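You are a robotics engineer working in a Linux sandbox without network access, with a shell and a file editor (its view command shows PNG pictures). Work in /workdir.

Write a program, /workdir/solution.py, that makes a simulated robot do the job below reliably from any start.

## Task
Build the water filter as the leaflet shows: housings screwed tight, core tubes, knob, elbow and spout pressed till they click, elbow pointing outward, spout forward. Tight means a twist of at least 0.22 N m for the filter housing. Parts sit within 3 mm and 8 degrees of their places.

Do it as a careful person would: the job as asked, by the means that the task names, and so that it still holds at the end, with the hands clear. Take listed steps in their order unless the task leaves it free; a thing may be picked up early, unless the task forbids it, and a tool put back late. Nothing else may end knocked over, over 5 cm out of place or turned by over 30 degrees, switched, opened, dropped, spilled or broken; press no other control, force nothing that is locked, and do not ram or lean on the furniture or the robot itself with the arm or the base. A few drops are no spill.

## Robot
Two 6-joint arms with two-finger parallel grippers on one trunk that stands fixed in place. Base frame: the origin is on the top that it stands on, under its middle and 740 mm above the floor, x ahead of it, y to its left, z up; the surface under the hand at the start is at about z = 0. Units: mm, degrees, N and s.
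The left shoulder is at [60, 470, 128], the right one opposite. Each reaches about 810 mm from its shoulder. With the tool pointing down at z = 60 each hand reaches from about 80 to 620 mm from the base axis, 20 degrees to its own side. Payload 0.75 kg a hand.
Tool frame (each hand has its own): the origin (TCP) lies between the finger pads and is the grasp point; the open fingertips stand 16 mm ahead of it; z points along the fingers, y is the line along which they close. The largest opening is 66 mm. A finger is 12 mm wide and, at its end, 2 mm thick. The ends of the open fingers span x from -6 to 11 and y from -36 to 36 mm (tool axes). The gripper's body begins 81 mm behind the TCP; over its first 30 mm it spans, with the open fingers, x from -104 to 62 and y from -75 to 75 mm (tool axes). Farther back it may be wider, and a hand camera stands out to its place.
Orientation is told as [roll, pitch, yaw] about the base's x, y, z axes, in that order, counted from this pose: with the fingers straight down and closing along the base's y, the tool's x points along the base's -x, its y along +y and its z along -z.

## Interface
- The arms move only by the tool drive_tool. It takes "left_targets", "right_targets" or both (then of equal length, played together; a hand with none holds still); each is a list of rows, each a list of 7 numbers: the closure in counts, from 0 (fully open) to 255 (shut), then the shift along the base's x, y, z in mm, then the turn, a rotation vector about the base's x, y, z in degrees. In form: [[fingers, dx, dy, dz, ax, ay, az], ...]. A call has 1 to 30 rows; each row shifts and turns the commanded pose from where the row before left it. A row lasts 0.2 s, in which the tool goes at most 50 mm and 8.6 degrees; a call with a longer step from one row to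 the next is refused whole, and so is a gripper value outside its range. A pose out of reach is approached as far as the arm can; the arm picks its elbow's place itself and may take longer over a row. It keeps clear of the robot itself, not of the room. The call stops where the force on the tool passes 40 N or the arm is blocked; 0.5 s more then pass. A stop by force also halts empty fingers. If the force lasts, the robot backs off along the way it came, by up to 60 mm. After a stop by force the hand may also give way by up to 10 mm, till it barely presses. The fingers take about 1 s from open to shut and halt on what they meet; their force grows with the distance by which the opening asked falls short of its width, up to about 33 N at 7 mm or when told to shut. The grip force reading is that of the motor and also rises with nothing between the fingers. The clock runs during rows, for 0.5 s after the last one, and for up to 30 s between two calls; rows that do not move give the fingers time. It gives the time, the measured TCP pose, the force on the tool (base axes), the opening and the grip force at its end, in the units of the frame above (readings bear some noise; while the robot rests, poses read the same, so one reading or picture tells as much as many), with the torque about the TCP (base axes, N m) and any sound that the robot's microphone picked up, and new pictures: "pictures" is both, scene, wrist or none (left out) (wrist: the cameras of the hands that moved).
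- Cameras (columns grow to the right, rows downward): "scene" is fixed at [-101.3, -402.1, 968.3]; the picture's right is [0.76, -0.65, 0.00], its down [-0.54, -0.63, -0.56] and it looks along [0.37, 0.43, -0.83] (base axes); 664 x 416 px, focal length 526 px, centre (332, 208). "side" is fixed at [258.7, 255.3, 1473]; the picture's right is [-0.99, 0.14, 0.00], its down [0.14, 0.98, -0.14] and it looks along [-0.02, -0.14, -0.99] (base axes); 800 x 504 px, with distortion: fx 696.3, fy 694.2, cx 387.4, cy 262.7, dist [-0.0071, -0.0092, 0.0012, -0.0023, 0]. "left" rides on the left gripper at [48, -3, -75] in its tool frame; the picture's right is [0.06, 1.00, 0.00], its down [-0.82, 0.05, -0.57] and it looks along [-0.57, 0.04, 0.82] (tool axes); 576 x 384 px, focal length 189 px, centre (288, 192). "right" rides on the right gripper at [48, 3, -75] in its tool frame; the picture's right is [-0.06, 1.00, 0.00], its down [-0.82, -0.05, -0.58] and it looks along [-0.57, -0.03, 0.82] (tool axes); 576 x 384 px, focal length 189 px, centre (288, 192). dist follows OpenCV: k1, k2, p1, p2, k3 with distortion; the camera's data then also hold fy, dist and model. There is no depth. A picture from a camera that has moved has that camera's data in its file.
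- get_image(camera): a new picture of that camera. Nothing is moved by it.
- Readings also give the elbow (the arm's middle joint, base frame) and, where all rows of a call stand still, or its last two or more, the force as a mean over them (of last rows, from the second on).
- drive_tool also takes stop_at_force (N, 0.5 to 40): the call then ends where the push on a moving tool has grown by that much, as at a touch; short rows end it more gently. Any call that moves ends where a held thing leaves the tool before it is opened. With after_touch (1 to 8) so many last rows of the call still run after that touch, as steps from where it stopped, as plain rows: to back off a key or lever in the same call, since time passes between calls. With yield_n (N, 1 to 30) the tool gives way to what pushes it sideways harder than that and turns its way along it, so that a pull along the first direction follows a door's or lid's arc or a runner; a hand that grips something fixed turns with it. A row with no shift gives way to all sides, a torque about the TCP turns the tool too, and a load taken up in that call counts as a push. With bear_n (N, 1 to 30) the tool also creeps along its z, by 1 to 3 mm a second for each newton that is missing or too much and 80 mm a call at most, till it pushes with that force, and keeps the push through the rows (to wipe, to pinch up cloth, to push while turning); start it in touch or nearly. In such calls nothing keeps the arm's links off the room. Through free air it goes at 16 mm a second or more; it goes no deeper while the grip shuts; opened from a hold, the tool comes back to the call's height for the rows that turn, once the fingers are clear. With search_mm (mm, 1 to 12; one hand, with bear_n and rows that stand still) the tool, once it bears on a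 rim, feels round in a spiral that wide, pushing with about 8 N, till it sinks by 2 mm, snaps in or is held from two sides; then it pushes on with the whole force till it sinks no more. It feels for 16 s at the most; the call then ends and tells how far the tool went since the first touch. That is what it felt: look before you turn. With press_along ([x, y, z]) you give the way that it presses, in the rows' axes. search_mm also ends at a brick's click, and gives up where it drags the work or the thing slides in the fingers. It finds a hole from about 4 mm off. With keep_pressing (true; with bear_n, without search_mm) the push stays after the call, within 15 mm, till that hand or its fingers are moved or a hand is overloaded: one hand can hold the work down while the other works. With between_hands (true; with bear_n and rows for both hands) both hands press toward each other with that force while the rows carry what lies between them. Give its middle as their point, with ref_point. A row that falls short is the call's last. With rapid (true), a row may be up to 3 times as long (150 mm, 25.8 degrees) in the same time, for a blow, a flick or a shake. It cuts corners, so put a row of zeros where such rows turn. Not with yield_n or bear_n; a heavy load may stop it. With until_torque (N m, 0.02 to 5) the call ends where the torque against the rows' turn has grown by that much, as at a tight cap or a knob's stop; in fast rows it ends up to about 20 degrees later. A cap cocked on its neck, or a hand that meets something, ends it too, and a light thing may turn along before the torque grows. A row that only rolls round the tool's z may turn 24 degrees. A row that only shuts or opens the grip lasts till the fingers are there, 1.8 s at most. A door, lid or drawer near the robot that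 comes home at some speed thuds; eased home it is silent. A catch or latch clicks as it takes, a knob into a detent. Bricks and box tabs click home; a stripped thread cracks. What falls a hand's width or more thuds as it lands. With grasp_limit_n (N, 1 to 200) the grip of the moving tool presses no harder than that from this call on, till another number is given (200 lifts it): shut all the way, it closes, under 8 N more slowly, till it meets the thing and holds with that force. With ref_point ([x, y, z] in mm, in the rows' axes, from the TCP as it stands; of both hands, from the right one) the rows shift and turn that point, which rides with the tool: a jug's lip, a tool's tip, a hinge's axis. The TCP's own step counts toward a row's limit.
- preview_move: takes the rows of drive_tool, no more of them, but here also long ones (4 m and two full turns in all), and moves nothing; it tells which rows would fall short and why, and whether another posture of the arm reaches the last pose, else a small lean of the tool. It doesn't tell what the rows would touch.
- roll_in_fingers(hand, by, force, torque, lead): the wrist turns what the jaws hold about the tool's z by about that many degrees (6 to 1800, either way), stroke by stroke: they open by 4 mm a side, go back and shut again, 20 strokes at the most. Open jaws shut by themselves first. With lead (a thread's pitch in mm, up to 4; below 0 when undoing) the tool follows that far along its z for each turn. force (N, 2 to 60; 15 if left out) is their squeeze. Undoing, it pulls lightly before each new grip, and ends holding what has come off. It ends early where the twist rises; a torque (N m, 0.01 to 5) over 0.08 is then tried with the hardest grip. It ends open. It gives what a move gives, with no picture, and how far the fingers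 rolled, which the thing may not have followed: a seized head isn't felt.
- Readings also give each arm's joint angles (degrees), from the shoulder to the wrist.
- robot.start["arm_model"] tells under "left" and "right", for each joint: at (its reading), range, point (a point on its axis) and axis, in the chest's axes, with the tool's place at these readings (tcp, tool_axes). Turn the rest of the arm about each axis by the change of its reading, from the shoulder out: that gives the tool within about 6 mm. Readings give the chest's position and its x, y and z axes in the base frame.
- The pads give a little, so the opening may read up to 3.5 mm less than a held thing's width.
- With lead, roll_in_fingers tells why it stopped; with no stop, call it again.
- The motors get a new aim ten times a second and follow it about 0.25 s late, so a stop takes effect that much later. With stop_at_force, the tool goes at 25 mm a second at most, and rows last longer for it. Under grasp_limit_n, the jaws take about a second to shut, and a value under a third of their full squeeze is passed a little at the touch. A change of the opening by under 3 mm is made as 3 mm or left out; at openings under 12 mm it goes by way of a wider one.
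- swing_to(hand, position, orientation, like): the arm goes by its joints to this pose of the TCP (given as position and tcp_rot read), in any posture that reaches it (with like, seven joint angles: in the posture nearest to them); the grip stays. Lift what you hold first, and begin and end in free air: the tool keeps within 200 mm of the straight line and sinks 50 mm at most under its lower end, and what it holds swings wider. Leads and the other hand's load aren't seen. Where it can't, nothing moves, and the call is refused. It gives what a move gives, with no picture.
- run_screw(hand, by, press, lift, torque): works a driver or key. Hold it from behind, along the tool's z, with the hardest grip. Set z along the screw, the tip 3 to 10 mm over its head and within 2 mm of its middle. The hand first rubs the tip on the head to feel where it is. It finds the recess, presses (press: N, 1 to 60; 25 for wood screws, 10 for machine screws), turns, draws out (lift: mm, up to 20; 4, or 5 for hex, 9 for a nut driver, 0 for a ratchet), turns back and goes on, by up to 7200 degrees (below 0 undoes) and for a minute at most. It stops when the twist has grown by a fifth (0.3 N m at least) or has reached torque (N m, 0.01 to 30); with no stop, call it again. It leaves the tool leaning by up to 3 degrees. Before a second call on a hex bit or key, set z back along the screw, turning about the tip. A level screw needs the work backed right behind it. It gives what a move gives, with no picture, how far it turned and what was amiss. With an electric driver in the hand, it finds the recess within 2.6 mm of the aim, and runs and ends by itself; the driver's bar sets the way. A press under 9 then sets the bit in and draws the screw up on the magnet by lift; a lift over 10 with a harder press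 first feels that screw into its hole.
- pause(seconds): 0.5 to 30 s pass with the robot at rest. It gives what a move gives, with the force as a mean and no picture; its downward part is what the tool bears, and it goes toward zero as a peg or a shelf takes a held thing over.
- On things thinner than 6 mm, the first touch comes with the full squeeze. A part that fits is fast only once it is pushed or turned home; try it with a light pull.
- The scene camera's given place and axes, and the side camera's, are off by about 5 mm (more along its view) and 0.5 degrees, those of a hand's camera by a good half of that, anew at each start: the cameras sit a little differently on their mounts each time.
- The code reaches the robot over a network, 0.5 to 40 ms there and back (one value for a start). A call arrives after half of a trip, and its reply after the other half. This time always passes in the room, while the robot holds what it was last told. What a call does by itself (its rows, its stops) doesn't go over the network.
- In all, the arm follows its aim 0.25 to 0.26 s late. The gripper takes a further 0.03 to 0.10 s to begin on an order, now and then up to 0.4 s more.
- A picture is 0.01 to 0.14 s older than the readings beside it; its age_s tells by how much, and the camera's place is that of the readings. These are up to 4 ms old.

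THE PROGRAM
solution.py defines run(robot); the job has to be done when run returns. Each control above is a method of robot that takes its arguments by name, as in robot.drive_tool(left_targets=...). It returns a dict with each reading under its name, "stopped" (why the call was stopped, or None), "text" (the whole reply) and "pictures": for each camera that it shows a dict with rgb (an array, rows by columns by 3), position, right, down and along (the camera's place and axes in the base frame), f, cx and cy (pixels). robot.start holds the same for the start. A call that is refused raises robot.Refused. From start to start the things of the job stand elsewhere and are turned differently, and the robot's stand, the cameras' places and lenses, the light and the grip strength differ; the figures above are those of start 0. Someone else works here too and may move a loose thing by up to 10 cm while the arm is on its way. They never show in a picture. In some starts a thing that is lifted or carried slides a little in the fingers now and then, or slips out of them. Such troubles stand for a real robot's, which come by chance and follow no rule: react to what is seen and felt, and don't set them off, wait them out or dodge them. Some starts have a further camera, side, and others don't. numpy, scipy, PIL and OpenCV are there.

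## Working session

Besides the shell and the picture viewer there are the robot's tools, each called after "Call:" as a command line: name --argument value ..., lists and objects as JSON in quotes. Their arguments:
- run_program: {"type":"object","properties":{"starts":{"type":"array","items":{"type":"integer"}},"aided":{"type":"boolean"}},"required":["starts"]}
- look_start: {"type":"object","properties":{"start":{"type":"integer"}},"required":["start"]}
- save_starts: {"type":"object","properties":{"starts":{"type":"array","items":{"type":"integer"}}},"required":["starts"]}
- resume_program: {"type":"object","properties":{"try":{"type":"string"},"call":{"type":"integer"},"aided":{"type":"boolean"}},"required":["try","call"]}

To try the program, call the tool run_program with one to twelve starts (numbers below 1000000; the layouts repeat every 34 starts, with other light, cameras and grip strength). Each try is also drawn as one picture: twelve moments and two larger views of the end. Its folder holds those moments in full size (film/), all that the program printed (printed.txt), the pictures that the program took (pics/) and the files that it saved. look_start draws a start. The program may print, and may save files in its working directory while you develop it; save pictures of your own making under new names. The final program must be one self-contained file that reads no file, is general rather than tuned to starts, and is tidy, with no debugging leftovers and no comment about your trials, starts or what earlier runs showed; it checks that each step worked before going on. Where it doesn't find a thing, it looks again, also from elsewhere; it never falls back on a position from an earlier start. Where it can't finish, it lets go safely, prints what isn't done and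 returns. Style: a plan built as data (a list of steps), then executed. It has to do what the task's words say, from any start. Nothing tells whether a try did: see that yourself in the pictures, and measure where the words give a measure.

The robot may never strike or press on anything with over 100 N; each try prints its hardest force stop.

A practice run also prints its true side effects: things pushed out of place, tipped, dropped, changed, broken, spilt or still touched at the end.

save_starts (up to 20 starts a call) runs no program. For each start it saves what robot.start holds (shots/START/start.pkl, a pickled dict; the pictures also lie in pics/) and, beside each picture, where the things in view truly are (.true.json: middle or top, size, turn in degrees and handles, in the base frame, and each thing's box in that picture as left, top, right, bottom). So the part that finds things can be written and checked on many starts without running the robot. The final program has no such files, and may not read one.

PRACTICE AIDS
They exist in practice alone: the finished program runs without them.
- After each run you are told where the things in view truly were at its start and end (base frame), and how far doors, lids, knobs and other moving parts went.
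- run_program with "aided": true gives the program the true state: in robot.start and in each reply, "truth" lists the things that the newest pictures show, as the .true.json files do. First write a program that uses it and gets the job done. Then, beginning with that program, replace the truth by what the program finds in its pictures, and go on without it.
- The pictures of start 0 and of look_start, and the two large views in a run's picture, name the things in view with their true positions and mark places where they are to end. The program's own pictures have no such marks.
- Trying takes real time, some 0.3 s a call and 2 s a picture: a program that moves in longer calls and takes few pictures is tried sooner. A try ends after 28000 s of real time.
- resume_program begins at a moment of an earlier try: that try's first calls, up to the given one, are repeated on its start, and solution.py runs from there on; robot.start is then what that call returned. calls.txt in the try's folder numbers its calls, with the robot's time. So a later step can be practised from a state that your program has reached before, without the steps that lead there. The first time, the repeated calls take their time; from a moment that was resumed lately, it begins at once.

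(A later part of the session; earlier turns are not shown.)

Call:
run_program --starts '[0,13,23,27,9,18,33,3,7,1,4,5]'

```text
start 0: the program ran to its end; ended at 214 s after 96 calls; force stops 0; side effects: none; picture: runs/017_start0/film.png
truly, at the start (base frame, mm): filter base middle [308.0, 10.0, 29.0], turned -90.0 degrees; seal ring middle [205.0, 358.0, 19.0], turned -80.0 degrees; white cartridge middle [268.0, -252.0, 35.0], turned 70.0 degrees; top disc middle [431.0, -78.0, 8.0], turned -8.0 degrees; seal ring middle [298.0, 375.0, 19.0], turned -80.0 degrees; black cartridge middle [478.0, -140.0, 35.0], turned 0.0 degrees; top disc middle [150.0, -1.0, 8.0], turned 37.0 degrees; seal ring middle [392.0, 391.0, 19.0], turned -80.0 degrees; green cartridge middle [189.0, -149.0, 35.0], turned 152.0 degrees; top disc middle [440.0, 6.0, 8.0], turned 3.0 degrees; inlet strainer middle [451.0, -393.0, 9.0], turned -61.0 degrees; check valve middle [485.0, -49.0, 9.0], turned 33.0 degrees; core tube middle [205.0, 269.0, 62.0], turned -80.0 degrees; filter housing middle [71.0, -149.0, 28.0], turned -92.0 degrees; core tube middle [260.0, 279.0, 62.0], turned -80.0 degrees; filter housing middle [376.0, -306.0, 28.0], turned -26.0 degrees
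truly, at the end (base frame, mm): filter base middle [308.0, 10.0, 29.0], turned -90.0 degrees; seal ring middle [327.0, -75.0, 31.0], turned 104.0 degrees; white cartridge middle [268.0, -252.0, 35.0], turned 70.0 degrees; top disc middle [431.0, -78.0, 8.0], turned -8.0 degrees; seal ring middle [326.0, 10.0, 38.0], turned -150.0 degrees; black cartridge middle [478.0, -140.0, 35.0], turned 0.0 degrees; top disc middle [150.0, -1.0, 8.0], turned 37.0 degrees; seal ring middle [326.0, 94.0, 31.0], turned -140.0 degrees; green cartridge middle [189.0, -149.0, 35.0], turned 152.0 degrees; top disc middle [440.0, 6.0, 8.0], turned 3.0 degrees; inlet strainer middle [451.0, -393.0, 9.0], turned -61.0 degrees; check valve middle [485.0, -49.0, 9.0], turned 33.0 degrees; core tube middle [205.0, 269.0, 62.0], turned -80.0 degrees; filter housing middle [71.0, -149.0, 28.0], turned -92.0 degrees; core tube middle [260.0, 279.0, 62.0], turned -80.0 degrees; filter housing middle [376.0, -306.0, 28.0], turned -26.0 degrees
 dbg
       ~~~~~~~~~~~~^^^^^^^
  File "solution.py", line 2346, in _skipping
    try: job.perform(step)
         ~~~~~~~~~~~^^^^^^
  File "solution.py", line 2272, in perform
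    view = self.install(holder or self.fetch(step), step)
                                  ~~~~~~~~~~^^^^^^
  File "solution.py", line 1996, in fetch
    if transfer and self.take(transfer):
                    ~~~~~~~~~^^^^^^^^^^
  File "solution.py", line 1877, in take
    seen = self.confirm(self.view(arm.hand, arm.reply), part, 14)
  File "solution.py", line 1860, in confirm
    trace("confirm", part.name, score, difference(T, part.T, part.centre), np.sort([s for s, _ in tried])[::-1][:3], "leans" * leans)  # dbg
                                                                                                                     ~~~~~~~~^~~~~~~
TypeError: can't multiply sequence by non-int of type 'numpy.bool'

calls 96 real 222 cpu 25

start 13: the program ran to its end; ended at 203 s after 90 calls; force stops 0; side effects: none; picture: runs/017_start13/film.png
truly, at the start (base frame, mm): filter base middle [225.0, -12.0, 29.0], turned -79.0 degrees; seal ring middle [171.0, 312.0, 19.0], turned -90.0 degrees; white cartridge middle [146.0, -295.0, 35.0], turned -52.0 degrees; top disc middle [525.0, 437.0, 8.0], turned 163.0 degrees; seal ring middle [266.0, 312.0, 19.0], turned -90.0 degrees; black cartridge middle [479.0, -373.0, 35.0], turned 9.0 degrees; top disc middle [433.0, 82.0, 8.0], turned -90.0 degrees; seal ring middle [361.0, 312.0, 19.0], turned -90.0 degrees; green cartridge middle [307.0, -259.0, 35.0], turned 24.0 degrees; top disc middle [400.0, -133.0, 8.0], turned -12.0 degrees; inlet strainer middle [460.0, -317.0, 9.0], turned 110.0 degrees; check valve middle [502.0, 137.0, 9.0], turned -145.0 degrees; core tube middle [156.0, 225.0, 62.0], turned -90.0 degrees; filter housing middle [252.0, -342.0, 28.0], turned -154.0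 degrees; core tube middle [211.0, 225.0, 62.0], turned -90.0 degrees; filter housing middle [388.0, -223.0, 58.0], turned -110.0 degrees
truly, at the end (base frame, mm): filter base middle [225.0, -12.0, 29.0], turned -79.0 degrees; seal ring middle [259.0, -93.0, 31.0], turned -7.0 degrees; white cartridge middle [146.0, -295.0, 35.0], turned -52.0 degrees; top disc middle [525.0, 437.0, 8.0], turned 163.0 degrees; seal ring middle [244.0, -9.0, 31.0], turned -153.0 degrees; black cartridge middle [479.0, -373.0, 35.0], turned 9.0 degrees; top disc middle [433.0, 82.0, 8.0], turned -90.0 degrees; seal ring middle [227.0, 75.0, 31.0], turned -154.0 degrees; green cartridge middle [307.0, -259.0, 35.0], turned 24.0 degrees; top disc middle [400.0, -133.0, 8.0], turned -12.0 degrees; inlet strainer middle [460.0, -317.0, 9.0], turned 110.0 degrees; check valve middle [502.0, 137.0, 9.0], turned -145.0 degrees; core tube middle [156.0, 225.0, 62.0], turned -90.0 degrees; filter housing middle [252.0, -342.0, 28.0], turned -154.0 degrees; core tube middle [211.0, 225.0, 62.0], turned -90.0 degrees; filter housing middle [388.0, -223.0, 58.0], turned -110.0 degrees
 dbg
       ~~~~~~~~~~~~^^^^^^^
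  File "solution.py", line 2346, in _skipping
    try: job.perform(step)
         ~~~~~~~~~~~^^^^^^
  File "solution.py", line 2272, in perform
    view = self.install(holder or self.fetch(step), step)
                                  ~~~~~~~~~~^^^^^^
  File "solution.py", line 1996, in fetch
    if transfer and self.take(transfer):
                    ~~~~~~~~~^^^^^^^^^^
  File "solution.py", line 1877, in take
    seen = self.confirm(self.view(arm.hand, arm.reply), part, 14)
  File "solution.py", line 1860, in confirm
    trace("confirm", part.name, score, difference(T, part.T, part.centre), np.sort([s for s, _ in tried])[::-1][:3], "leans" * leans)  # dbg
                                                                                                                     ~~~~~~~~^~~~~~~
TypeError: can't multiply sequence by non-int of type 'numpy.bool'

calls 90 real 212 cpu 25

start 23: the program ran to its end; ended at 244 s after 122 calls; force stops 0; side effects: none; picture: runs/017_start23/film.png
truly, at the start (base frame, mm): filter base middle [142.0, 13.0, 29.0], turned 90.0 degrees; seal ring middle [154.0, 333.0, 19.0], turned -92.0 degrees; white cartridge middle [208.0, -244.0, 35.0], turned -32.0 degrees; top disc middle [265.0, 53.0, 8.0], turned 136.0 degrees; seal ring middle [249.0, 330.0, 19.0], turned -92.0 degrees; black cartridge middle [487.0, -109.0, 35.0], turned 8.0 degrees; top disc middle [341.0, 46.0, 8.0], turned -79.0 degrees; seal ring middle [344.0, 327.0, 19.0], turned -92.0 degrees; green cartridge middle [406.0, -151.0, 35.0], turned -156.0 degrees; top disc middle [457.0, -30.0, 8.0], turned -43.0 degrees; inlet strainer middle [238.0, -338.0, 9.0], turned -172.0 degrees; check valve middle [158.0, -342.0, 9.0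], turned -90.0 degrees; core tube middle [136.0, 246.0, 62.0], turned -92.0 degrees; filter housing middle [491.0, -283.0, 28.0], turned 174.0 degrees; core tube middle [191.0, 245.0, 62.0], turned -92.0 degrees; filter housing middle [348.0, -341.0, 28.0], turned 132.0 degrees
truly, at the end (base frame, mm): filter base middle [142.0, 13.0, 29.0], turned 90.0 degrees; seal ring middle [123.0, 99.0, 31.0], turned -161.0 degrees; white cartridge middle [208.0, -244.0, 35.0], turned -32.0 degrees; top disc middle [265.0, 53.0, 8.0], turned 136.0 degrees; seal ring middle [123.0, -73.0, 31.0], turned -165.0 degrees; black cartridge middle [487.0, -109.0, 35.0], turned 8.0 degrees; top disc middle [341.0, 46.0, 8.0], turned -79.0 degrees; seal ring middle [123.0, 12.0, 31.0], turned -165.0 degrees; green cartridge middle [406.0, -151.0, 35.0], turned -156.0 degrees; top disc middle [457.0, -30.0, 8.0], turned -43.0 degrees; inlet strainer middle [238.0, -338.0, 9.0], turned -172.0 degrees; check valve middle [158.0, -342.0, 9.0], turned -90.0 degrees; core tube middle [136.0, 247.0, 62.0], turned -92.0 degrees; filter housing middle [491.0, -283.0, 28.0], turned 174.0 degrees; core tube middle [191.0, 245.0, 62.0], turned -92.0 degrees; filter housing middle [348.0, -341.0, 28.0], turned 132.0 degrees
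 dbg
       ~~~~~~~~~~~~^^^^^^^
  File "solution.py", line 2346, in _skipping
    try: job.perform(step)
         ~~~~~~~~~~~^^^^^^
  File "solution.py", line 2272, in perform
    view = self.install(holder or self.fetch(step), step)
                                  ~~~~~~~~~~^^^^^^
  File "solution.py", line 1996, in fetch
    if transfer and self.take(transfer):
                    ~~~~~~~~~^^^^^^^^^^
  File "solution.py", line 1877, in take
    seen = self.confirm(self.view(arm.hand, arm.reply), part, 14)
  File "solution.py", line 1860, in confirm
    trace("confirm", part.name, score, difference(T, part.T, part.centre), np.sort([s for s, _ in tried])[::-1][:3], "leans" * leans)  # dbg
                                                                                                                     ~~~~~~~~^~~~~~~
TypeError: can't multiply sequence by non-int of type 'numpy.bool'

calls 122 real 296 cpu 28

start 27: the program ran to its end; ended at 207 s after 92 calls; force stops 0; side effects: none; picture: runs/017_start27/film.png
truly, at the start (base frame, mm): filter base middle [354.0, 26.0, 29.0], turned -90.0 degrees; seal ring middle [278.0, 332.0, 19.0], turned -90.0 degrees; white cartridge middle [562.0, -287.0, 35.0], turned -179.0 degrees; top disc middle [223.0, 449.0, 8.0], turned -44.0 degrees; seal ring middle [373.0, 332.0, 19.0], turned -90.0 degrees; black cartridge middle [132.0, -136.0, 35.0], turned -22.0 degrees; top disc middle [485.0, 143.0, 8.0], turned -15.0 degrees; seal ring middle [468.0, 332.0, 19.0], turned -90.0 degrees; green cartridge middle [503.0, -328.0, 35.0], turned -1.0 degrees; top disc middle [185.0, 21.0, 8.0], turned 164.0 degrees; inlet strainer middle [195.0, -35.0, 9.0], turned -123.0 degrees; check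 valve middle [389.0, -251.0, 9.0], turned -64.0 degrees; core tube middle [263.0, 245.0, 62.0], turned -90.0 degrees; filter housing middle [240.0, -374.0, 28.0], turned 135.0 degrees; core tube middle [318.0, 245.0, 62.0], turned -90.0 degrees; filter housing middle [432.0, -314.0, 58.0], turned -69.0 degrees
truly, at the end (base frame, mm): filter base middle [354.0, 26.0, 29.0], turned -90.0 degrees; seal ring middle [371.0, 110.0, 31.0], turned -136.0 degrees; white cartridge middle [562.0, -287.0, 35.0], turned -179.0 degrees; top disc middle [223.0, 449.0, 8.0], turned -44.0 degrees; seal ring middle [372.0, 25.0, 31.0], turned -134.0 degrees; black cartridge middle [132.0, -136.0, 35.0], turned -22.0 degrees; top disc middle [485.0, 143.0, 8.0], turned -15.0 degrees; seal ring middle [373.0, -59.0, 31.0], turned 167.0 degrees; green cartridge middle [503.0, -328.0, 35.0], turned -1.0 degrees; top disc middle [185.0, 21.0, 8.0], turned 164.0 degrees; inlet strainer middle [195.0, -35.0, 9.0], turned -123.0 degrees; check valve middle [389.0, -251.0, 9.0], turned -64.0 degrees; core tube middle [263.0, 245.0, 62.0], turned -90.0 degrees; filter housing middle [240.0, -374.0, 28.0], turned 135.0 degrees; core tube middle [318.0, 245.0, 62.0], turned -90.0 degrees; filter housing middle [432.0, -314.0, 58.0], turned -69.0 degrees
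 dbg
       ~~~~~~~~~~~~^^^^^^^
  File "solution.py", line 2346, in _skipping
    try: job.perform(step)
         ~~~~~~~~~~~^^^^^^
  File "solution.py", line 2272, in perform
    view = self.install(holder or self.fetch(step), step)
                                  ~~~~~~~~~~^^^^^^
  File "solution.py", line 1996, in fetch
    if transfer and self.take(transfer):
                    ~~~~~~~~~^^^^^^^^^^
  File "solution.py", line 1877, in take
    seen = self.confirm(self.view(arm.hand, arm.reply), part, 14)
  File "solution.py", line 1860, in confirm
    trace("confirm", part.name, score, difference(T, part.T, part.centre), np.sort([s for s, _ in tried])[::-1][:3], "leans" * leans)  # dbg
                                                                                                                     ~~~~~~~~^~~~~~~
TypeError: can't multiply sequence by non-int of type 'numpy.bool'

calls 92 real 241 cpu 28

start 9: the program ran to its end; ended at 187 s after 91 calls; force stops 0; side effects: none; picture: runs/017_start9/film.png
truly, at the start (base frame, mm): filter base middle [250.0, 48.0, 29.0], turned -92.0 degrees; seal ring middle [228.0, 382.0, 19.0], turned -90.0 degrees; white cartridge middle [374.0, -119.0, 35.0], turned -31.0 degrees; top disc middle [407.0, 208.0, 8.0], turned 13.0 degrees; seal ring middle [323.0, 382.0, 19.0], turned -90.0 degrees; black cartridge middle [75.0, -72.0, 35.0], turned 133.0 degrees; top disc middle [367.0, 97.0, 8.0], turned -100.0 degrees; seal ring middle [418.0, 382.0, 19.0], turned -90.0 degrees; green cartridge middle [337.0, -199.0, 35.0], turned -87.0 degrees; top disc middle [387.0, 2.0, 8.0], turned -167.0 degrees; inlet strainer middle [124.0, 4.0, 9.0], turned -19.0 degrees; check valve middle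 [422.0, 60.0, 9.0], turned 0.0 degrees; core tube middle [213.0, 295.0, 62.0], turned -90.0 degrees; filter housing middle [107.0, -314.0, 28.0], turned -167.0 degrees; core tube middle [268.0, 295.0, 62.0], turned -90.0 degrees; filter housing middle [251.0, -291.0, 28.0], turned -115.0 degrees
truly, at the end (base frame, mm): filter base middle [250.0, 48.0, 29.0], turned -92.0 degrees; seal ring middle [265.0, -38.0, 31.0], turned -122.0 degrees; white cartridge middle [374.0, -119.0, 35.0], turned -31.0 degrees; top disc middle [407.0, 208.0, 8.0], turned 13.0 degrees; seal ring middle [268.0, 48.0, 31.0], turned -150.0 degrees; black cartridge middle [75.0, -72.0, 35.0], turned 133.0 degrees; top disc middle [367.0, 97.0, 8.0], turned -100.0 degrees; seal ring middle [271.0, 132.0, 31.0], turned -152.0 degrees; green cartridge middle [337.0, -199.0, 35.0], turned -87.0 degrees; top disc middle [387.0, 2.0, 8.0], turned -167.0 degrees; inlet strainer middle [124.0, 4.0, 9.0], turned -19.0 degrees; check valve middle [422.0, 60.0, 9.0], turned 0.0 degrees; core tube middle [213.0, 295.0, 62.0], turned -90.0 degrees; filter housing middle [107.0, -314.0, 28.0], turned -167.0 degrees; core tube middle [268.0, 295.0, 62.0], turned -90.0 degrees; filter housing middle [251.0, -291.0, 28.0], turned -115.0 degrees
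 dbg
       ~~~~~~~~~~~~^^^^^^^
  File "solution.py", line 2346, in _skipping
    try: job.perform(step)
         ~~~~~~~~~~~^^^^^^
  File "solution.py", line 2272, in perform
    view = self.install(holder or self.fetch(step), step)
                                  ~~~~~~~~~~^^^^^^
  File "solution.py", line 1996, in fetch
    if transfer and self.take(transfer):
                    ~~~~~~~~~^^^^^^^^^^
  File "solution.py", line 1877, in take
    seen = self.confirm(self.view(arm.hand, arm.reply), part, 14)
  File "solution.py", line 1860, in confirm
    trace("confirm", part.name, score, difference(T, part.T, part.centre), np.sort([s for s, _ in tried])[::-1][:3], "leans" * leans)  # dbg
                                                                                                                     ~~~~~~~~^~~~~~~
TypeError: can't multiply sequence by non-int of type 'numpy.bool'

calls 91 real 237 cpu 21

start 18: the program ran to its end; ended at 178 s after 77 calls; force stops 0; side effects: none; picture: runs/017_start18/film.png
truly, at the start (base frame, mm): filter base middle [314.0, 58.0, 29.0], turned -90.0 degrees; seal ring middle [276.0, 385.0, 19.0], turned -79.0 degrees; white cartridge middle [164.0, 53.0, 35.0], turned -14.0 degrees; top disc middle [461.0, 181.0, 8.0], turned -93.0 degrees; seal ring middle [369.0, 404.0, 19.0], turned -79.0 degrees; black cartridge middle [333.0, -272.0, 35.0], turned 154.0 degrees; top disc middle [488.0, -8.0, 8.0], turned -14.0 degrees; seal ring middle [462.0, 423.0, 19.0], turned -79.0 degrees; green cartridge middle [554.0, -345.0, 35.0], turned -55.0 degrees; top disc middle [177.0, -55.0, 8.0], turned 146.0 degrees; inlet strainer middle [98.0, -81.0, 9.0], turned 36.0 degrees; check valve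 middle [425.0, -72.0, 9.0], turned 69.0 degrees; core tube middle [279.0, 297.0, 62.0], turned -79.0 degrees; filter housing middle [334.0, -190.0, 28.0], turned 174.0 degrees; core tube middle [333.0, 308.0, 62.0], turned -79.0 degrees; filter housing middle [133.0, -246.0, 28.0], turned 131.0 degrees
truly, at the end (base frame, mm): filter base middle [314.0, 58.0, 29.0], turned -90.0 degrees; seal ring middle [332.0, -27.0, 31.0], turned -119.0 degrees; white cartridge middle [164.0, 53.0, 35.0], turned -14.0 degrees; top disc middle [461.0, 181.0, 8.0], turned -93.0 degrees; seal ring middle [332.0, 58.0, 31.0], turned -149.0 degrees; black cartridge middle [333.0, -272.0, 35.0], turned 154.0 degrees; top disc middle [488.0, -8.0, 8.0], turned -14.0 degrees; seal ring middle [333.0, 143.0, 31.0], turned -135.0 degrees; green cartridge middle [554.0, -345.0, 35.0], turned -55.0 degrees; top disc middle [177.0, -55.0, 8.0], turned 146.0 degrees; inlet strainer middle [98.0, -81.0, 9.0], turned 36.0 degrees; check valve middle [425.0, -72.0, 9.0], turned 69.0 degrees; core tube middle [279.0, 297.0, 62.0], turned -79.0 degrees; filter housing middle [334.0, -190.0, 28.0], turned 174.0 degrees; core tube middle [333.0, 308.0, 62.0], turned -79.0 degrees; filter housing middle [133.0, -246.0, 28.0], turned 131.0 degrees
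 dbg
       ~~~~~~~~~~~~^^^^^^^
  File "solution.py", line 2346, in _skipping
    try: job.perform(step)
         ~~~~~~~~~~~^^^^^^
  File "solution.py", line 2272, in perform
    view = self.install(holder or self.fetch(step), step)
                                  ~~~~~~~~~~^^^^^^
  File "solution.py", line 1996, in fetch
    if transfer and self.take(transfer):
                    ~~~~~~~~~^^^^^^^^^^
  File "solution.py", line 1877, in take
    seen = self.confirm(self.view(arm.hand, arm.reply), part, 14)
  File "solution.py", line 1860, in confirm
    trace("confirm", part.name, score, difference(T, part.T, part.centre), np.sort([s for s, _ in tried])[::-1][:3], "leans" * leans)  # dbg
                                                                                                                     ~~~~~~~~^~~~~~~
TypeError: can't multiply sequence by non-int of type 'numpy.bool'

calls 77 real 208 cpu 28

start 33: the program ran to its end; ended at 207 s after 89 calls; force stops 0; side effects: none; picture: runs/017_start33/film.png
truly, at the start (base frame, mm): filter base middle [306.0, -22.0, 29.0], turned -89.0 degrees; seal ring middle [262.0, 309.0, 19.0], turned -90.0 degrees; white cartridge middle [178.0, 87.0, 35.0], turned 23.0 degrees; top disc middle [187.0, 448.0, 8.0], turned 99.0 degrees; seal ring middle [357.0, 309.0, 19.0], turned -90.0 degrees; black cartridge middle [488.0, -212.0, 35.0], turned -161.0 degrees; top disc middle [376.0, 469.0, 8.0], turned -108.0 degrees; seal ring middle [452.0, 309.0, 19.0], turned -90.0 degrees; green cartridge middle [159.0, -173.0, 35.0], turned -54.0 degrees; top disc middle [425.0, -88.0, 8.0], turned -126.0 degrees; inlet strainer middle [420.0, -34.0, 9.0], turned -74.0 degrees; check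 valve middle [504.0, 12.0, 9.0], turned -157.0 degrees; core tube middle [248.0, 222.0, 62.0], turned -90.0 degrees; filter housing middle [338.0, -320.0, 28.0], turned 25.0 degrees; core tube middle [303.0, 222.0, 62.0], turned -90.0 degrees; filter housing middle [130.0, -324.0, 28.0], turned 134.0 degrees
truly, at the end (base frame, mm): filter base middle [306.0, -22.0, 29.0], turned -89.0 degrees; seal ring middle [325.0, -107.0, 31.0], turned -163.0 degrees; white cartridge middle [178.0, 87.0, 35.0], turned 23.0 degrees; top disc middle [187.0, 448.0, 8.0], turned 99.0 degrees; seal ring middle [324.0, -22.0, 31.0], turned -134.0 degrees; black cartridge middle [488.0, -212.0, 35.0], turned -161.0 degrees; top disc middle [376.0, 469.0, 8.0], turned -108.0 degrees; seal ring middle [323.0, 63.0, 31.0], turned -150.0 degrees; green cartridge middle [159.0, -173.0, 35.0], turned -54.0 degrees; top disc middle [425.0, -88.0, 8.0], turned -126.0 degrees; inlet strainer middle [420.0, -34.0, 9.0], turned -74.0 degrees; check valve middle [504.0, 12.0, 9.0], turned -157.0 degrees; core tube middle [248.0, 222.0, 62.0], turned -90.0 degrees; filter housing middle [338.0, -320.0, 28.0], turned 25.0 degrees; core tube middle [303.0, 222.0, 62.0], turned -90.0 degrees; filter housing middle [130.0, -324.0, 28.0], turned 134.0 degrees
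 dbg
       ~~~~~~~~~~~~^^^^^^^
  File "solution.py", line 2346, in _skipping
    try: job.perform(step)
         ~~~~~~~~~~~^^^^^^
  File "solution.py", line 2272, in perform
    view = self.install(holder or self.fetch(step), step)
                                  ~~~~~~~~~~^^^^^^
  File "solution.py", line 1996, in fetch
    if transfer and self.take(transfer):
                    ~~~~~~~~~^^^^^^^^^^
  File "solution.py", line 1877, in take
    seen = self.confirm(self.view(arm.hand, arm.reply), part, 14)
  File "solution.py", line 1860, in confirm
    trace("confirm", part.name, score, difference(T, part.T, part.centre), np.sort([s for s, _ in tried])[::-1][:3], "leans" * leans)  # dbg
                                                                                                                     ~~~~~~~~^~~~~~~
TypeError: can't multiply sequence by non-int of type 'numpy.bool'

calls 89 real 213 cpu 29

start 3: the program ran to its end; ended at 169 s after 71 calls; force stops 0; side effects: none; picture: runs/017_start3/film.png
truly, at the start (base frame, mm): filter base middle [299.0, 13.0, 29.0], turned -90.0 degrees; seal ring middle [278.0, 332.0, 19.0], turned -90.0 degrees; white cartridge middle [182.0, -358.0, 35.0], turned 137.0 degrees; top disc middle [122.0, 348.0, 8.0], turned -21.0 degrees; seal ring middle [373.0, 332.0, 19.0], turned -90.0 degrees; black cartridge middle [184.0, -90.0, 35.0], turned 109.0 degrees; top disc middle [433.0, 105.0, 8.0], turned -44.0 degrees; seal ring middle [468.0, 332.0, 19.0], turned -90.0 degrees; green cartridge middle [127.0, 0.0, 35.0], turned 146.0 degrees; top disc middle [435.0, -129.0, 8.0], turned 180.0 degrees; inlet strainer middle [543.0, -245.0, 9.0], turned 57.0 degrees; check valve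 middle [503.0, 150.0, 9.0], turned -79.0 degrees; core tube middle [263.0, 245.0, 62.0], turned -90.0 degrees; filter housing middle [175.0, -281.0, 28.0], turned 178.0 degrees; core tube middle [318.0, 245.0, 62.0], turned -90.0 degrees; filter housing middle [299.0, -275.0, 28.0], turned -87.0 degrees
truly, at the end (base frame, mm): filter base middle [299.0, 11.0, 29.0], turned -90.0 degrees; seal ring middle [317.0, 11.0, 31.0], turned -151.0 degrees; white cartridge middle [182.0, -358.0, 35.0], turned 137.0 degrees; top disc middle [122.0, 348.0, 8.0], turned -21.0 degrees; seal ring middle [316.0, 96.0, 31.0], turned -151.0 degrees; black cartridge middle [184.0, -90.0, 35.0], turned 109.0 degrees; top disc middle [433.0, 105.0, 8.0], turned -44.0 degrees; seal ring middle [318.0, -74.0, 31.0], turned -59.0 degrees; green cartridge middle [127.0, 0.0, 35.0], turned 146.0 degrees; top disc middle [435.0, -129.0, 8.0], turned 180.0 degrees; inlet strainer middle [543.0, -245.0, 9.0], turned 57.0 degrees; check valve middle [503.0, 150.0, 9.0], turned -79.0 degrees; core tube middle [263.0, 245.0, 62.0], turned -90.0 degrees; filter housing middle [175.0, -281.0, 28.0], turned 178.0 degrees; core tube middle [318.0, 245.0, 62.0], turned -90.0 degrees; filter housing middle [299.0, -275.0, 28.0], turned -87.0 degrees
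 dbg
       ~~~~~~~~~~~~^^^^^^^
  File "solution.py", line 2346, in _skipping
    try: job.perform(step)
         ~~~~~~~~~~~^^^^^^
  File "solution.py", line 2272, in perform
    view = self.install(holder or self.fetch(step), step)
                                  ~~~~~~~~~~^^^^^^
  File "solution.py", line 1996, in fetch
    if transfer and self.take(transfer):
                    ~~~~~~~~~^^^^^^^^^^
  File "solution.py", line 1877, in take
    seen = self.confirm(self.view(arm.hand, arm.reply), part, 14)
  File "solution.py", line 1860, in confirm
    trace("confirm", part.name, score, difference(T, part.T, part.centre), np.sort([s for s, _ in tried])[::-1][:3], "leans" * leans)  # dbg
                                                                                                                     ~~~~~~~~^~~~~~~
TypeError: can't multiply sequence by non-int of type 'numpy.bool'

calls 71 real 184 cpu 23

start 7: the program ran to its end; ended at 165 s after 75 calls; force stops 0; side effects: none; picture: runs/017_start7/film.png
truly, at the start (base frame, mm): filter base middle [281.0, 205.0, 29.0], turned -93.0 degrees; seal ring middle [278.0, 532.0, 19.0], turned -90.0 degrees; white cartridge middle [242.0, -184.0, 35.0], turned 177.0 degrees; top disc middle [148.0, 354.0, 8.0], turned -56.0 degrees; seal ring middle [373.0, 532.0, 19.0], turned -90.0 degrees; black cartridge middle [468.0, -35.0, 35.0], turned 135.0 degrees; top disc middle [426.0, 342.0, 8.0], turned -64.0 degrees; seal ring middle [468.0, 532.0, 19.0], turned -90.0 degrees; green cartridge middle [310.0, -68.0, 35.0], turned 58.0 degrees; top disc middle [467.0, 45.0, 8.0], turned 33.0 degrees; inlet strainer middle [300.0, -11.0, 9.0], turned -128.0 degrees; check valve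 middle [399.0, 50.0, 9.0], turned 55.0 degrees; core tube middle [263.0, 445.0, 62.0], turned -90.0 degrees; filter housing middle [143.0, -60.0, 28.0], turned -99.0 degrees; core tube middle [318.0, 445.0, 62.0], turned -90.0 degrees; filter housing middle [455.0, -136.0, 28.0], turned 146.0 degrees
truly, at the end (base frame, mm): filter base middle [281.0, 205.0, 29.0], turned -93.0 degrees; seal ring middle [304.0, 289.0, 31.0], turned -122.0 degrees; white cartridge middle [242.0, -184.0, 35.0], turned 177.0 degrees; top disc middle [148.0, 354.0, 8.0], turned -56.0 degrees; seal ring middle [292.0, 114.0, 41.0], turned -160.0 degrees; black cartridge middle [468.0, -35.0, 35.0], turned 135.0 degrees; top disc middle [426.0, 342.0, 8.0], turned -64.0 degrees; seal ring middle [298.0, 203.0, 31.0], turned -153.0 degrees; green cartridge middle [310.0, -68.0, 35.0], turned 58.0 degrees; top disc middle [467.0, 45.0, 8.0], turned 33.0 degrees; inlet strainer middle [300.0, -11.0, 9.0], turned -128.0 degrees; check valve middle [399.0, 50.0, 9.0], turned 55.0 degrees; core tube middle [263.0, 445.0, 62.0], turned -90.0 degrees; filter housing middle [143.0, -60.0, 28.0], turned -99.0 degrees; core tube middle [318.0, 445.0, 62.0], turned -90.0 degrees; filter housing middle [455.0, -136.0, 28.0], turned 146.0 degrees
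 dbg
       ~~~~~~~~~~~~^^^^^^^
  File "solution.py", line 2346, in _skipping
    try: job.perform(step)
         ~~~~~~~~~~~^^^^^^
  File "solution.py", line 2272, in perform
    view = self.install(holder or self.fetch(step), step)
                                  ~~~~~~~~~~^^^^^^
  File "solution.py", line 1996, in fetch
    if transfer and self.take(transfer):
                    ~~~~~~~~~^^^^^^^^^^
  File "solution.py", line 1877, in take
    seen = self.confirm(self.view(arm.hand, arm.reply), part, 14)
  File "solution.py", line 1860, in confirm
    trace("confirm", part.name, score, difference(T, part.T, part.centre), np.sort([s for s, _ in tried])[::-1][:3], "leans" * leans)  # dbg
                                                                                                                     ~~~~~~~~^~~~~~~
TypeError: can't multiply sequence by non-int of type 'numpy.bool'

calls 75 real 203 cpu 24

start 1: the program ran to its end; ended at 180 s after 84 calls; force stops 0; side effects: none; picture: runs/017_start1/film.png
truly, at the start (base frame, mm): filter base middle [322.0, 69.0, 29.0], turned -85.0 degrees; seal ring middle [234.0, 398.0, 19.0], turned -82.0 degrees; white cartridge middle [178.0, 39.0, 35.0], turned 36.0 degrees; top disc middle [112.0, 156.0, 8.0], turned -80.0 degrees; seal ring middle [328.0, 411.0, 19.0], turned -82.0 degrees; black cartridge middle [292.0, -140.0, 35.0], turned 172.0 degrees; top disc middle [475.0, 92.0, 8.0], turned -173.0 degrees; seal ring middle [422.0, 423.0, 19.0], turned -82.0 degrees; green cartridge middle [102.0, 23.0, 35.0], turned -105.0 degrees; top disc middle [472.0, -21.0, 8.0], turned -135.0 degrees; inlet strainer middle [217.0, -66.0, 9.0], turned -86.0 degrees; check valve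 middle [426.0, -84.0, 9.0], turned -67.0 degrees; core tube middle [231.0, 310.0, 62.0], turned -82.0 degrees; filter housing middle [141.0, -204.0, 28.0], turned -177.0 degrees; core tube middle [286.0, 317.0, 62.0], turned -82.0 degrees; filter housing middle [357.0, -229.0, 28.0], turned 88.0 degrees
truly, at the end (base frame, mm): filter base middle [322.0, 69.0, 29.0], turned -85.0 degrees; seal ring middle [347.0, -15.0, 31.0], turned -101.0 degrees; white cartridge middle [178.0, 39.0, 35.0], turned 36.0 degrees; top disc middle [112.0, 156.0, 8.0], turned -80.0 degrees; seal ring middle [340.0, 71.0, 31.0], turned -145.0 degrees; black cartridge middle [292.0, -140.0, 35.0], turned 172.0 degrees; top disc middle [475.0, 92.0, 8.0], turned -173.0 degrees; seal ring middle [332.0, 156.0, 31.0], turned -159.0 degrees; green cartridge middle [102.0, 23.0, 35.0], turned -105.0 degrees; top disc middle [472.0, -21.0, 8.0], turned -135.0 degrees; inlet strainer middle [217.0, -66.0, 9.0], turned -86.0 degrees; check valve middle [426.0, -84.0, 9.0], turned -67.0 degrees; core tube middle [231.0, 310.0, 62.0], turned -82.0 degrees; filter housing middle [141.0, -204.0, 28.0], turned -177.0 degrees; core tube middle [286.0, 317.0, 62.0], turned -82.0 degrees; filter housing middle [357.0, -229.0, 28.0], turned 88.0 degrees
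 dbg
       ~~~~~~~~~~~~^^^^^^^
  File "solution.py", line 2346, in _skipping
    try: job.perform(step)
         ~~~~~~~~~~~^^^^^^
  File "solution.py", line 2272, in perform
    view = self.install(holder or self.fetch(step), step)
                                  ~~~~~~~~~~^^^^^^
  File "solution.py", line 1996, in fetch
    if transfer and self.take(transfer):
                    ~~~~~~~~~^^^^^^^^^^
  File "solution.py", line 1877, in take
    seen = self.confirm(self.view(arm.hand, arm.reply), part, 14)
  File "solution.py", line 1860, in confirm
    trace("confirm", part.name, score, difference(T, part.T, part.centre), np.sort([s for s, _ in tried])[::-1][:3], "leans" * leans)  # dbg
                                                                                                                     ~~~~~~~~^~~~~~~
TypeError: can't multiply sequence by non-int of type 'numpy.bool'

calls 84 real 215 cpu 26

start 4: the program ran to its end; ended at 174 s after 78 calls; force stops 0; side effects: none; picture: runs/017_start4/film.png
truly, at the start (base frame, mm): filter base middle [253.0, 17.0, 29.0], turned -98.0 degrees; seal ring middle [228.0, 332.0, 19.0], turned -90.0 degrees; white cartridge middle [384.0, -119.0, 35.0], turned 75.0 degrees; top disc middle [508.0, 287.0, 8.0], turned 82.0 degrees; seal ring middle [323.0, 332.0, 19.0], turned -90.0 degrees; black cartridge middle [410.0, -206.0, 35.0], turned 30.0 degrees; top disc middle [407.0, 61.0, 8.0], turned 162.0 degrees; seal ring middle [418.0, 332.0, 19.0], turned -90.0 degrees; green cartridge middle [49.0, -147.0, 35.0], turned 77.0 degrees; top disc middle [306.0, -200.0, 8.0], turned 156.0 degrees; inlet strainer middle [87.0, -25.0, 9.0], turned -72.0 degrees; check valve middle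 [142.0, -206.0, 9.0], turned 116.0 degrees; core tube middle [213.0, 245.0, 62.0], turned -90.0 degrees; filter housing middle [123.0, -286.0, 28.0], turned 103.0 degrees; core tube middle [268.0, 245.0, 62.0], turned -90.0 degrees; filter housing middle [509.0, -298.0, 28.0], turned 88.0 degrees
truly, at the end (base frame, mm): filter base middle [253.0, 17.0, 29.0], turned -98.0 degrees; seal ring middle [260.0, -70.0, 31.0], turned -114.0 degrees; white cartridge middle [384.0, -119.0, 35.0], turned 75.0 degrees; top disc middle [508.0, 287.0, 8.0], turned 82.0 degrees; seal ring middle [272.0, 15.0, 31.0], turned -157.0 degrees; black cartridge middle [410.0, -206.0, 35.0], turned 30.0 degrees; top disc middle [407.0, 61.0, 8.0], turned 162.0 degrees; seal ring middle [282.0, 98.0, 31.0], turned -159.0 degrees; green cartridge middle [49.0, -147.0, 35.0], turned 77.0 degrees; top disc middle [306.0, -200.0, 8.0], turned 156.0 degrees; inlet strainer middle [87.0, -25.0, 9.0], turned -72.0 degrees; check valve middle [142.0, -206.0, 9.0], turned 116.0 degrees; core tube middle [213.0, 245.0, 62.0], turned -90.0 degrees; filter housing middle [123.0, -286.0, 28.0], turned 103.0 degrees; core tube middle [268.0, 245.0, 62.0], turned -90.0 degrees; filter housing middle [509.0, -298.0, 28.0], turned 88.0 degrees
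 dbg
       ~~~~~~~~~~~~^^^^^^^
  File "solution.py", line 2346, in _skipping
    try: job.perform(step)
         ~~~~~~~~~~~^^^^^^
  File "solution.py", line 2272, in perform
    view = self.install(holder or self.fetch(step), step)
                                  ~~~~~~~~~~^^^^^^
  File "solution.py", line 1996, in fetch
    if transfer and self.take(transfer):
                    ~~~~~~~~~^^^^^^^^^^
  File "solution.py", line 1877, in take
    seen = self.confirm(self.view(arm.hand, arm.reply), part, 14)
  File "solution.py", line 1860, in confirm
    trace("confirm", part.name, score, difference(T, part.T, part.centre), np.sort([s for s, _ in tried])[::-1][:3], "leans" * leans)  # dbg
                                                                                                                     ~~~~~~~~^~~~~~~
TypeError: can't multiply sequence by non-int of type 'numpy.bool'

calls 78 real 223 cpu 24

start 5: the program ran to its end; ended at 213 s after 98 calls; force stops 0; side effects: none; picture: runs/017_start5/film.png
truly, at the start (base frame, mm): filter base middle [328.0, -18.0, 29.0], turned -90.0 degrees; seal ring middle [227.0, 356.0, 19.0], turned -77.0 degrees; white cartridge middle [494.0, -37.0, 35.0], turned -77.0 degrees; top disc middle [206.0, 125.0, 8.0], turned 10.0 degrees; seal ring middle [320.0, 377.0, 19.0], turned -77.0 degrees; black cartridge middle [480.0, -152.0, 35.0], turned -48.0 degrees; top disc middle [483.0, 169.0, 8.0], turned -5.0 degrees; seal ring middle [412.0, 398.0, 19.0], turned -77.0 degrees; green cartridge middle [227.0, -274.0, 35.0], turned -85.0 degrees; top disc middle [477.0, 31.0, 8.0], turned -28.0 degrees; inlet strainer middle [371.0, -248.0, 9.0], turned 114.0 degrees; check valve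 middle [308.0, 175.0, 9.0], turned -44.0 degrees; core tube middle [232.0, 267.0, 62.0], turned -77.0 degrees; filter housing middle [470.0, -275.0, 28.0], turned 117.0 degrees; core tube middle [285.0, 280.0, 62.0], turned -77.0 degrees; filter housing middle [170.0, -17.0, 28.0], turned -8.0 degrees
truly, at the end (base frame, mm): filter base middle [328.0, -18.0, 29.0], turned -90.0 degrees; seal ring middle [346.0, -104.0, 31.0], turned 159.0 degrees; white cartridge middle [494.0, -37.0, 35.0], turned -77.0 degrees; top disc middle [206.0, 125.0, 8.0], turned 10.0 degrees; seal ring middle [346.0, 67.0, 31.0], turned -135.0 degrees; black cartridge middle [480.0, -152.0, 35.0], turned -48.0 degrees; top disc middle [483.0, 169.0, 8.0], turned -5.0 degrees; seal ring middle [346.0, -19.0, 31.0], turned -179.0 degrees; green cartridge middle [227.0, -274.0, 35.0], turned -85.0 degrees; top disc middle [477.0, 31.0, 8.0], turned -28.0 degrees; inlet strainer middle [371.0, -248.0, 9.0], turned 114.0 degrees; check valve middle [308.0, 175.0, 9.0], turned -44.0 degrees; core tube middle [232.0, 267.0, 62.0], turned -77.0 degrees; filter housing middle [470.0, -275.0, 28.0], turned 117.0 degrees; core tube middle [285.0, 280.0, 62.0], turned -77.0 degrees; filter housing middle [170.0, -17.0, 28.0], turned -8.0 degrees
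 dbg
       ~~~~~~~~~~~~^^^^^^^
  File "solution.py", line 2346, in _skipping
    try: job.perform(step)
         ~~~~~~~~~~~^^^^^^
  File "solution.py", line 2272, in perform
    view = self.install(holder or self.fetch(step), step)
                                  ~~~~~~~~~~^^^^^^
  File "solution.py", line 1996, in fetch
    if transfer and self.take(transfer):
                    ~~~~~~~~~^^^^^^^^^^
  File "solution.py", line 1877, in take
    seen = self.confirm(self.view(arm.hand, arm.reply), part, 14)
  File "solution.py", line 1860, in confirm
    trace("confirm", part.name, score, difference(T, part.T, part.centre), np.sort([s for s, _ in tried])[::-1][:3], "leans" * leans)  # dbg
                                                                                                                     ~~~~~~~~^~~~~~~
TypeError: can't multiply sequence by non-int of type 'numpy.bool'

calls 98 real 265 cpu 28
```

```bash
cd /workdir && sed -i 's/"leans" \* leans)/"leans" * bool(leans))/' src/job.py && for s in 0 7; do echo == $s; grep -v "settle\|sighting\|calibrated" runs/017_start$s/trace.txt | sed -n '/STEP sediment seal/,/STEP sediment core/p' | cut -c1-200; done
```

```text
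== 0
[28] STEP sediment seal ring
[29] resync right [ 0.21 -1.41  0.4 ] [-0.03  0.06 -0.36  0.13  0.1  -0.27] [-0.18  0.06 -0.11 -0.02  0.38 -0.29]
[29] choose sediment seal ring left 2.12 3.70 0 6 [386.11 392.12  18.01] None
[31] confirm ring 0.71 [ 0.28  0.5  -0.53 -0.06  0.06 -0.  ] [0.71 0.71] 
[32] confirm ring 0.68 [-0.11 -0.2  -0.51  0.01  0.06 -0.  ] [0.68 0.68] 
[35] gripped 4.40 33.30 [ 0.3  -0.01  0.4   0.07  0.43  0.03]
[36] held ring 4.20  0.48 [ 0.13 -0.15  0.38 -0.69 -0.09 -0.38] 0.48 [ 0.77  0.04  1.65 -1.81 -1.43  0.75]
[37] held ring 3.60  0.62 [ 0.01  0.03  0.62  0.31 -0.09 -0.05] 0.70 [-0.08  0.26  2.76 -1.86  0.43  0.07]
[37] base 334 420 [ 0.16  0.45 -0.02  0.06 -0.13  0.11]
[41] sink [-0.04  0.02  0.61  0.09  0.13  0.04] [-3.7, 7.3, 3.3]
[41] enter ring [-0.04  0.02 43.01  0.09  0.13  0.04]
[44] base 403 473 [-0.36 -0.19 -0.06  0.16 -0.06 -0.04]
[44] FITTED sediment seal ring 0.81 [ 1.06  0.11 -0.72  0.22  0.7  -0.21] [0.78 0.8  0.81 0.37]
[44] STEP carbon seal ring
[45] resync left [0.3  0.   0.79] [ 0.13  0.02 -0.03  0.03  0.12  0.05] [-0.01 -0.22  0.06  0.1   0.1  -0.11]
[45] choose carbon seal ring left 2.14 3.70 0 6 [293.38 374.07  16.57] None
[46] confirm ring 0.62 [-0.14  0.59  0.3   0.02  0.07 -0.  ] [0.62 0.62] 
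[47] confirm ring 0.63 [ 0.21  0.13 -0.03  0.07  0.04  0.  ] [0.63 0.63] 
[48] gripped 4.20 33.60 [ 0.87  0.08  0.11  0.15 -0.02 -0.03]
[49] held ring 4.20  0.47 [ 0.57  0.2   0.32  1.03 -0.13  1.91] 0.52 [ 1.16 -0.18  1.78  2.   -1.39 -0.21]
[50] held ring 4.20  0.64 [-0.27 -0.22  0.09 -0.27  0.06 -0.91] 0.68 [-0.42 -0.23  0.4   0.08  0.53 -0.59]
[50] base 402 505 [ 0.05 -0.21 -0.3   0.09  0.05 -0.04]
[53] sink [ 0.2   0.9  -0.64 -0.35  0.15 -0.16] [9.3, -15.6, 3.9]
[53] enter ring [ 0.2   0.9  41.76 -0.35  0.15 -0.16]
[56] base 455 521 [-0.24 -0.04 -0.01 -0.    0.03 -0.07]
[56] FITTED carbon seal ring 0.68 [ 0.4   0.03  2.63 -0.25 -2.94  0.14] [0.68 0.62 0.59 0.61]
[56] STEP mineral seal ring
[57] resync left [ 0.2  -0.1   0.49] [ 0.11 -0.06 -0.02 -0.25 -0.32  0.13] [-0.03 -0.26  0.23  0.08  0.02  0.27]
[58] choose mineral seal ring left 5.32 3.70 0 11 [199.77 356.36  15.57] [  0.   0.   1. 180.  75.   0.]
[59] confirm ring 0.70 [-1.13  0.51  0.97  0.04  0.04  0.  ] [0.7  0.69] 
[60] confirm ring 0.52 [ 0.58  0.1   0.94 -0.05  0.04 -0.  ] [0.52 0.52] 
[61] gripped 4.00 32.50 [ 1.09  0.1   0.91 -0.17 -0.07 -0.14]
[62] held ring 4.00  0.48 [ 0.18 -0.39  0.09 -3.01 -0.21 -0.38] 0.48 [ 0.06 -0.06  0.45 -2.5  -2.31 -0.19]
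[64] held ring 4.00 SLID 0.49 [-0.01  0.29  0.6   1.88 -0.03  0.04] 0.69 [-0.1   0.59  3.23 -0.76 -0.47  0.03]
[66] sink [-2.88 -0.53  8.24 -0.08  0.02 -0.34] [-0.4, 2.6, 4.2]
[67] sink [-2.8  -1.67  7.1  -0.37 -0.07 -0.43] [0.4, -1.9, 4.6]
[68] sink [-3.91  0.22  4.95  0.01  0.05 -0.73] [-1.2, 1.3, 3.9]
[69] sink [-3.5  -0.6   4.57 -0.31  0.06 -0.72] [-0.8, -0.9, 6.9]
[70] sink [-3.57 -1.29  3.41 -0.68 -0.08 -0.41] [-1.1, -2.0, 6.6]
[71] sink [-3.72 -0.66  1.51 -0.85  0.09 -0.61] [-0.8, -0.3, 2.8]
[72] sink [-3.72 -0.57  1.31 -0.85  0.09 -0.61] [0.9, -7.3, 8.9]
[73] sink [-3.75 -0.62  1.16 -0.98  0.16 -0.61] [-0.1, -6.9, 12.4]
[73] stood [-3.75 -0.62 -3.84 -0.98  0.16 -0.61]
[76] confirm ring 0.90 [-0.11  0.52 -0.21  0.02 -0.04  0.  ] [0.9 0.9] 
[76] choose mineral seal ring right 1.47 3.70 0 21 [176.14  74.9    0.  ] None
[78] confirm ring 0.90 [-0.74  0.71  1.11  0.03 -0.05 -0.  ] [0.9 0.9] 
[79] confirm ring 0.73 [-0.08 -0.03  1.28 -0.01 -0.03 -0.  ] [0.73 0.73] 
[81] gripped 4.40 33.10 [-0.72 -0.83  0.42 -0.03 -0.74  0.35]
[82] held ring 4.40  0.43 [-0.37 -0.05  0.16  0.47 -0.05 -1.2 ] 0.51 [-0.68 -0.14  0.72  1.94 -5.88 -0.37]
[83] held ring 4.20  0.47 [-0.02  0.18  0.11  0.27  0.1  -0.02] 0.47 [ 0.05  0.14  1.6   2.02 -2.74  0.22]
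[83] base 515 637 [-0.42  0.3  -0.12  0.1   0.4   0.13]
[86] sink [-0.53  0.63  3.29 -0.29 -0.05 -0.15] [4.2, 8.4, 3.4]
[87] sink [-0.26 -0.05  1.51 -0.31 -0.27 -0.13] [5.1, 7.6, 2.9]
[88] sink [-0.55 -0.27  1.48 -0.56 -0.24  0.56] [-8.2, -12.1, -1.3]
[89] sink [-1.4   0.2  -0.59  0.03 -0.48  0.  ] [7.4, 11.8, 3.3]
[89] enter ring [-1.4   0.2  41.81  0.03 -0.48  0.  ]
[92] base 609 681 [ 0.32 -0.05  0.14  0.1   0.29  0.04]
[92] FITTED mineral seal ring 0.79 [-0.26  1.51 -0.42 -0.44  1.04  0.07] [0.78 0.79 0.78 0.34]
[92] STEP sediment core tube
== 7
[28] STEP sediment seal ring
[29] resync right [ 0.11 -0.99  2.59] [ 0.02 -0.09 -0.18 -0.11  0.07  0.01] [ 0.    0.04 -0.17  0.1   0.11  0.13]
[29] choose sediment seal ring left 2.03 3.70 0 6 [267.13 533.57  17.53] None
[31] confirm ring 0.58 [-1.15  0.54 -0.58  0.05  0.08 -0.  ] [0.58 0.58] 
[32] confirm ring 0.62 [-0.2  -0.08 -0.7   0.01  0.11 -0.  ] [0.62 0.62] 
[33] gripped 4.30 27.20 [ 0.23  0.92  0.52  0.07 -0.   -0.58]
[34] held ring 4.30  0.45 [ 0.23  0.38  0.61  0.72 -0.12  0.9 ] 0.55 [ 0.13 -0.03  2.82  2.64 -1.23  0.27]
[35] held ring 4.30  0.60 [-0.24 -0.09 -0.09  1.64 -0.05 -0.79] 0.61 [-0.37 -0.07 -0.36  1.43 -0.03 -0.42]
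[35] base 456 593 [-0.86  0.38  0.07  0.27  0.19  0.1 ]
[40] sink [ 0.08 -0.19  4.14 -0.03  0.31  0.25] [-2.2, 1.8, 2.1]
[41] sink [-0.42  0.43  1.14  0.25  0.69 -0.54] [-5.5, 4.0, 2.1]
[42] sink [-0.01 -0.48  0.67  0.21  0.51  0.07] [5.9, -3.0, 3.3]
[42] enter ring [-0.01 -0.48 43.07  0.21  0.51  0.07]
[45] base 478 586 [ 0.05  0.16 -0.13  0.32  0.15 -0.06]
[45] FITTED sediment seal ring 0.85 [-0.3   0.99 -0.85 -0.54 -1.3   0.19] [0.83 0.84 0.85 0.38]
[45] STEP carbon seal ring
[46] resync left [ 0.21 -0.19  0.38] [-0.06 -0.11  0.03 -0.08 -0.   -0.04] [-0.09 -0.02  0.02  0.24  0.06 -0.21]
[46] choose carbon seal ring left 2.16 3.70 0 6 [457.28 535.83  16.11] None
[47] confirm ring 0.67 [-1.28  1.49  0.83  0.04  0.05 -0.  ] [0.67 0.67] 
[48] confirm ring 0.73 [ 0.07 -0.13  0.96  0.05  0.01  0.  ] [0.73 0.73] 
[49] gripped 4.30 26.90 [-1.18  0.07 -0.2   0.16 -0.06  0.19]
[50] held ring 4.30  0.56 [-0.38 -0.19  0.75  2.58  0.14  1.44] 0.62 [-1.34  0.28  3.54  0.45  1.16 -0.14]
[51] held ring 4.30  0.64 [-0.03  0.19 -0.03  0.17  0.08  0.04] 0.65 [-0.03  0.14 -0.21  0.28  0.2   0.  ]
[51] base 479 568 [ 0.85 -1.1  -0.1  -0.16  0.15 -0.01]
[53] sink [ 0.77  0.18  3.51  0.15 -0.   -0.1 ] [-1.1, 2.8, 3.3]
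[54] sink [ 0.   -0.17  0.2   0.26  0.4   0.1 ] [-3.5, 4.1, 3.6]
[54] enter ring [ 0.   -0.17 42.6   0.26  0.4   0.1 ]
[57] base 532 598 [ 0.05  0.28  0.13 -0.04  0.09 -0.04]
[57] FITTED carbon seal ring 0.85 [ 0.36 -0.03 -0.73  1.1  -0.36  0.01] [0.83 0.84 0.85 0.36]
[57] STEP mineral seal ring
[58] resync left [-0.01 -0.01  0.5 ] [ 0.09  0.06 -0.31 -0.14  0.18  0.05] [ 0.02  0.03 -0.16  0.14  0.32  0.11]
[58] choose mineral seal ring left 2.22 3.70 0 6 [362.07 534.91  16.06] None
[59] confirm ring 0.59 [-1.41  0.73  0.58  0.03  0.04 -0.  ] [0.59 0.59] 
[60] confirm ring 0.61 [ 0.17  0.11  0.71  0.09  0.04 -0.  ] [0.61 0.61] 
[62] gripped 4.30 27.00 [ 1.08 -0.23  0.36  0.25 -0.55  0.1 ]
[63] held ring 4.30  0.52 [0.49 0.31 0.39 0.92 0.   1.8 ] 0.52 [ 1.32  0.13  0.73  1.39 -5.27 -0.03]
[64] held ring 4.30  0.61 [-0.01 -0.04 -0.06  1.69 -0.09 -0.07] 0.61 [-0.06 -0.05 -0.21  1.47 -0.52  0.05]
[64] base 336 408 [0.21 0.51 0.62 0.35 0.19 0.04]
[67] sink [ 0.82  0.28  1.97  0.35  0.36 -0.05] [-5.4, 7.8, 0.6]
[68] sink [ 0.77  0.05 -0.11 -0.12  0.17 -0.  ] [5.9, -10.5, 7.3]
[68] enter ring [ 0.77  0.05 42.29 -0.12  0.17 -0.  ]
[71] base 340 409 [0.11 0.26 0.88 0.37 0.13 0.04]
[71] FITTED mineral seal ring 0.39 [ 1.39 -1.53  7.54  0.85  0.25 -0.01] [0.12 0.39 0.32 0.29]
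[72] base 448 477 [ 0.56 -0.61  0.47  0.09 -0.14 -0.14]
[72] FITTED mineral seal ring 0.69 [ 3.17 -1.26  1.09  0.18  0.48 -0.  ] [0.69 0.66 0.6  0.52]
[72] STEP sediment core tube
```

```bash
cd /workdir && cat t27.py; cat sh.py; python t27.py 017_start0/56 017_start7/71 017_start7/72 017_start7/57
```

```text
"""t27.py run/call ... : zoom of snapshots"""
exec(open('lab.py').read())
ims=[];lab=[]
for a in sys.argv[1:]:
    run,c=a.split('/');
    for s in snaps(run):
        if s['n']==int(c) and 'part' in s:
            j,arm,v=restore(run,s);p=j.parts[s['part']]
            if s['tag']=='fitted': p.T=j.see_base(v)@p.seat
            r=p.reach*1.6
            ims+=[zoom(v,apply(p.T,p.centre),r,[],size=240),zoom(v,apply(p.T,p.centre),r,[p],j.things([p]),size=240)];lab+=[a[4:],f'{hue_miss([v],p,j.things([p])):.2f}']
mont(ims,labels=lab,cols=6,scale=1,gain=1)
"""python sh.py run call,call,... [cols] [scale] [crop]"""
exec(open('lab.py').read())
R=Replay(rundir(sys.argv[1]));calls=[int(c) for c in sys.argv[2].split(',')]
F=[(i,f) for c in calls for (i,cam),f in R.files.items() if i==c]
crop=eval(sys.argv[5]) if len(sys.argv)>5 else None
ims=[cv2.imread(f) for i,f in F];ims=[np.clip(im*(150/np.percentile(im,70)),0,255).astype('uint8') for im in ims]
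mont(ims,labels=[str(i) for i,f in F],cols=int(sys.argv[3]) if len(sys.argv)>3 else 4,scale=float(sys.argv[4]) if len(sys.argv)>4 else 1,gain=1,crop=crop)
```

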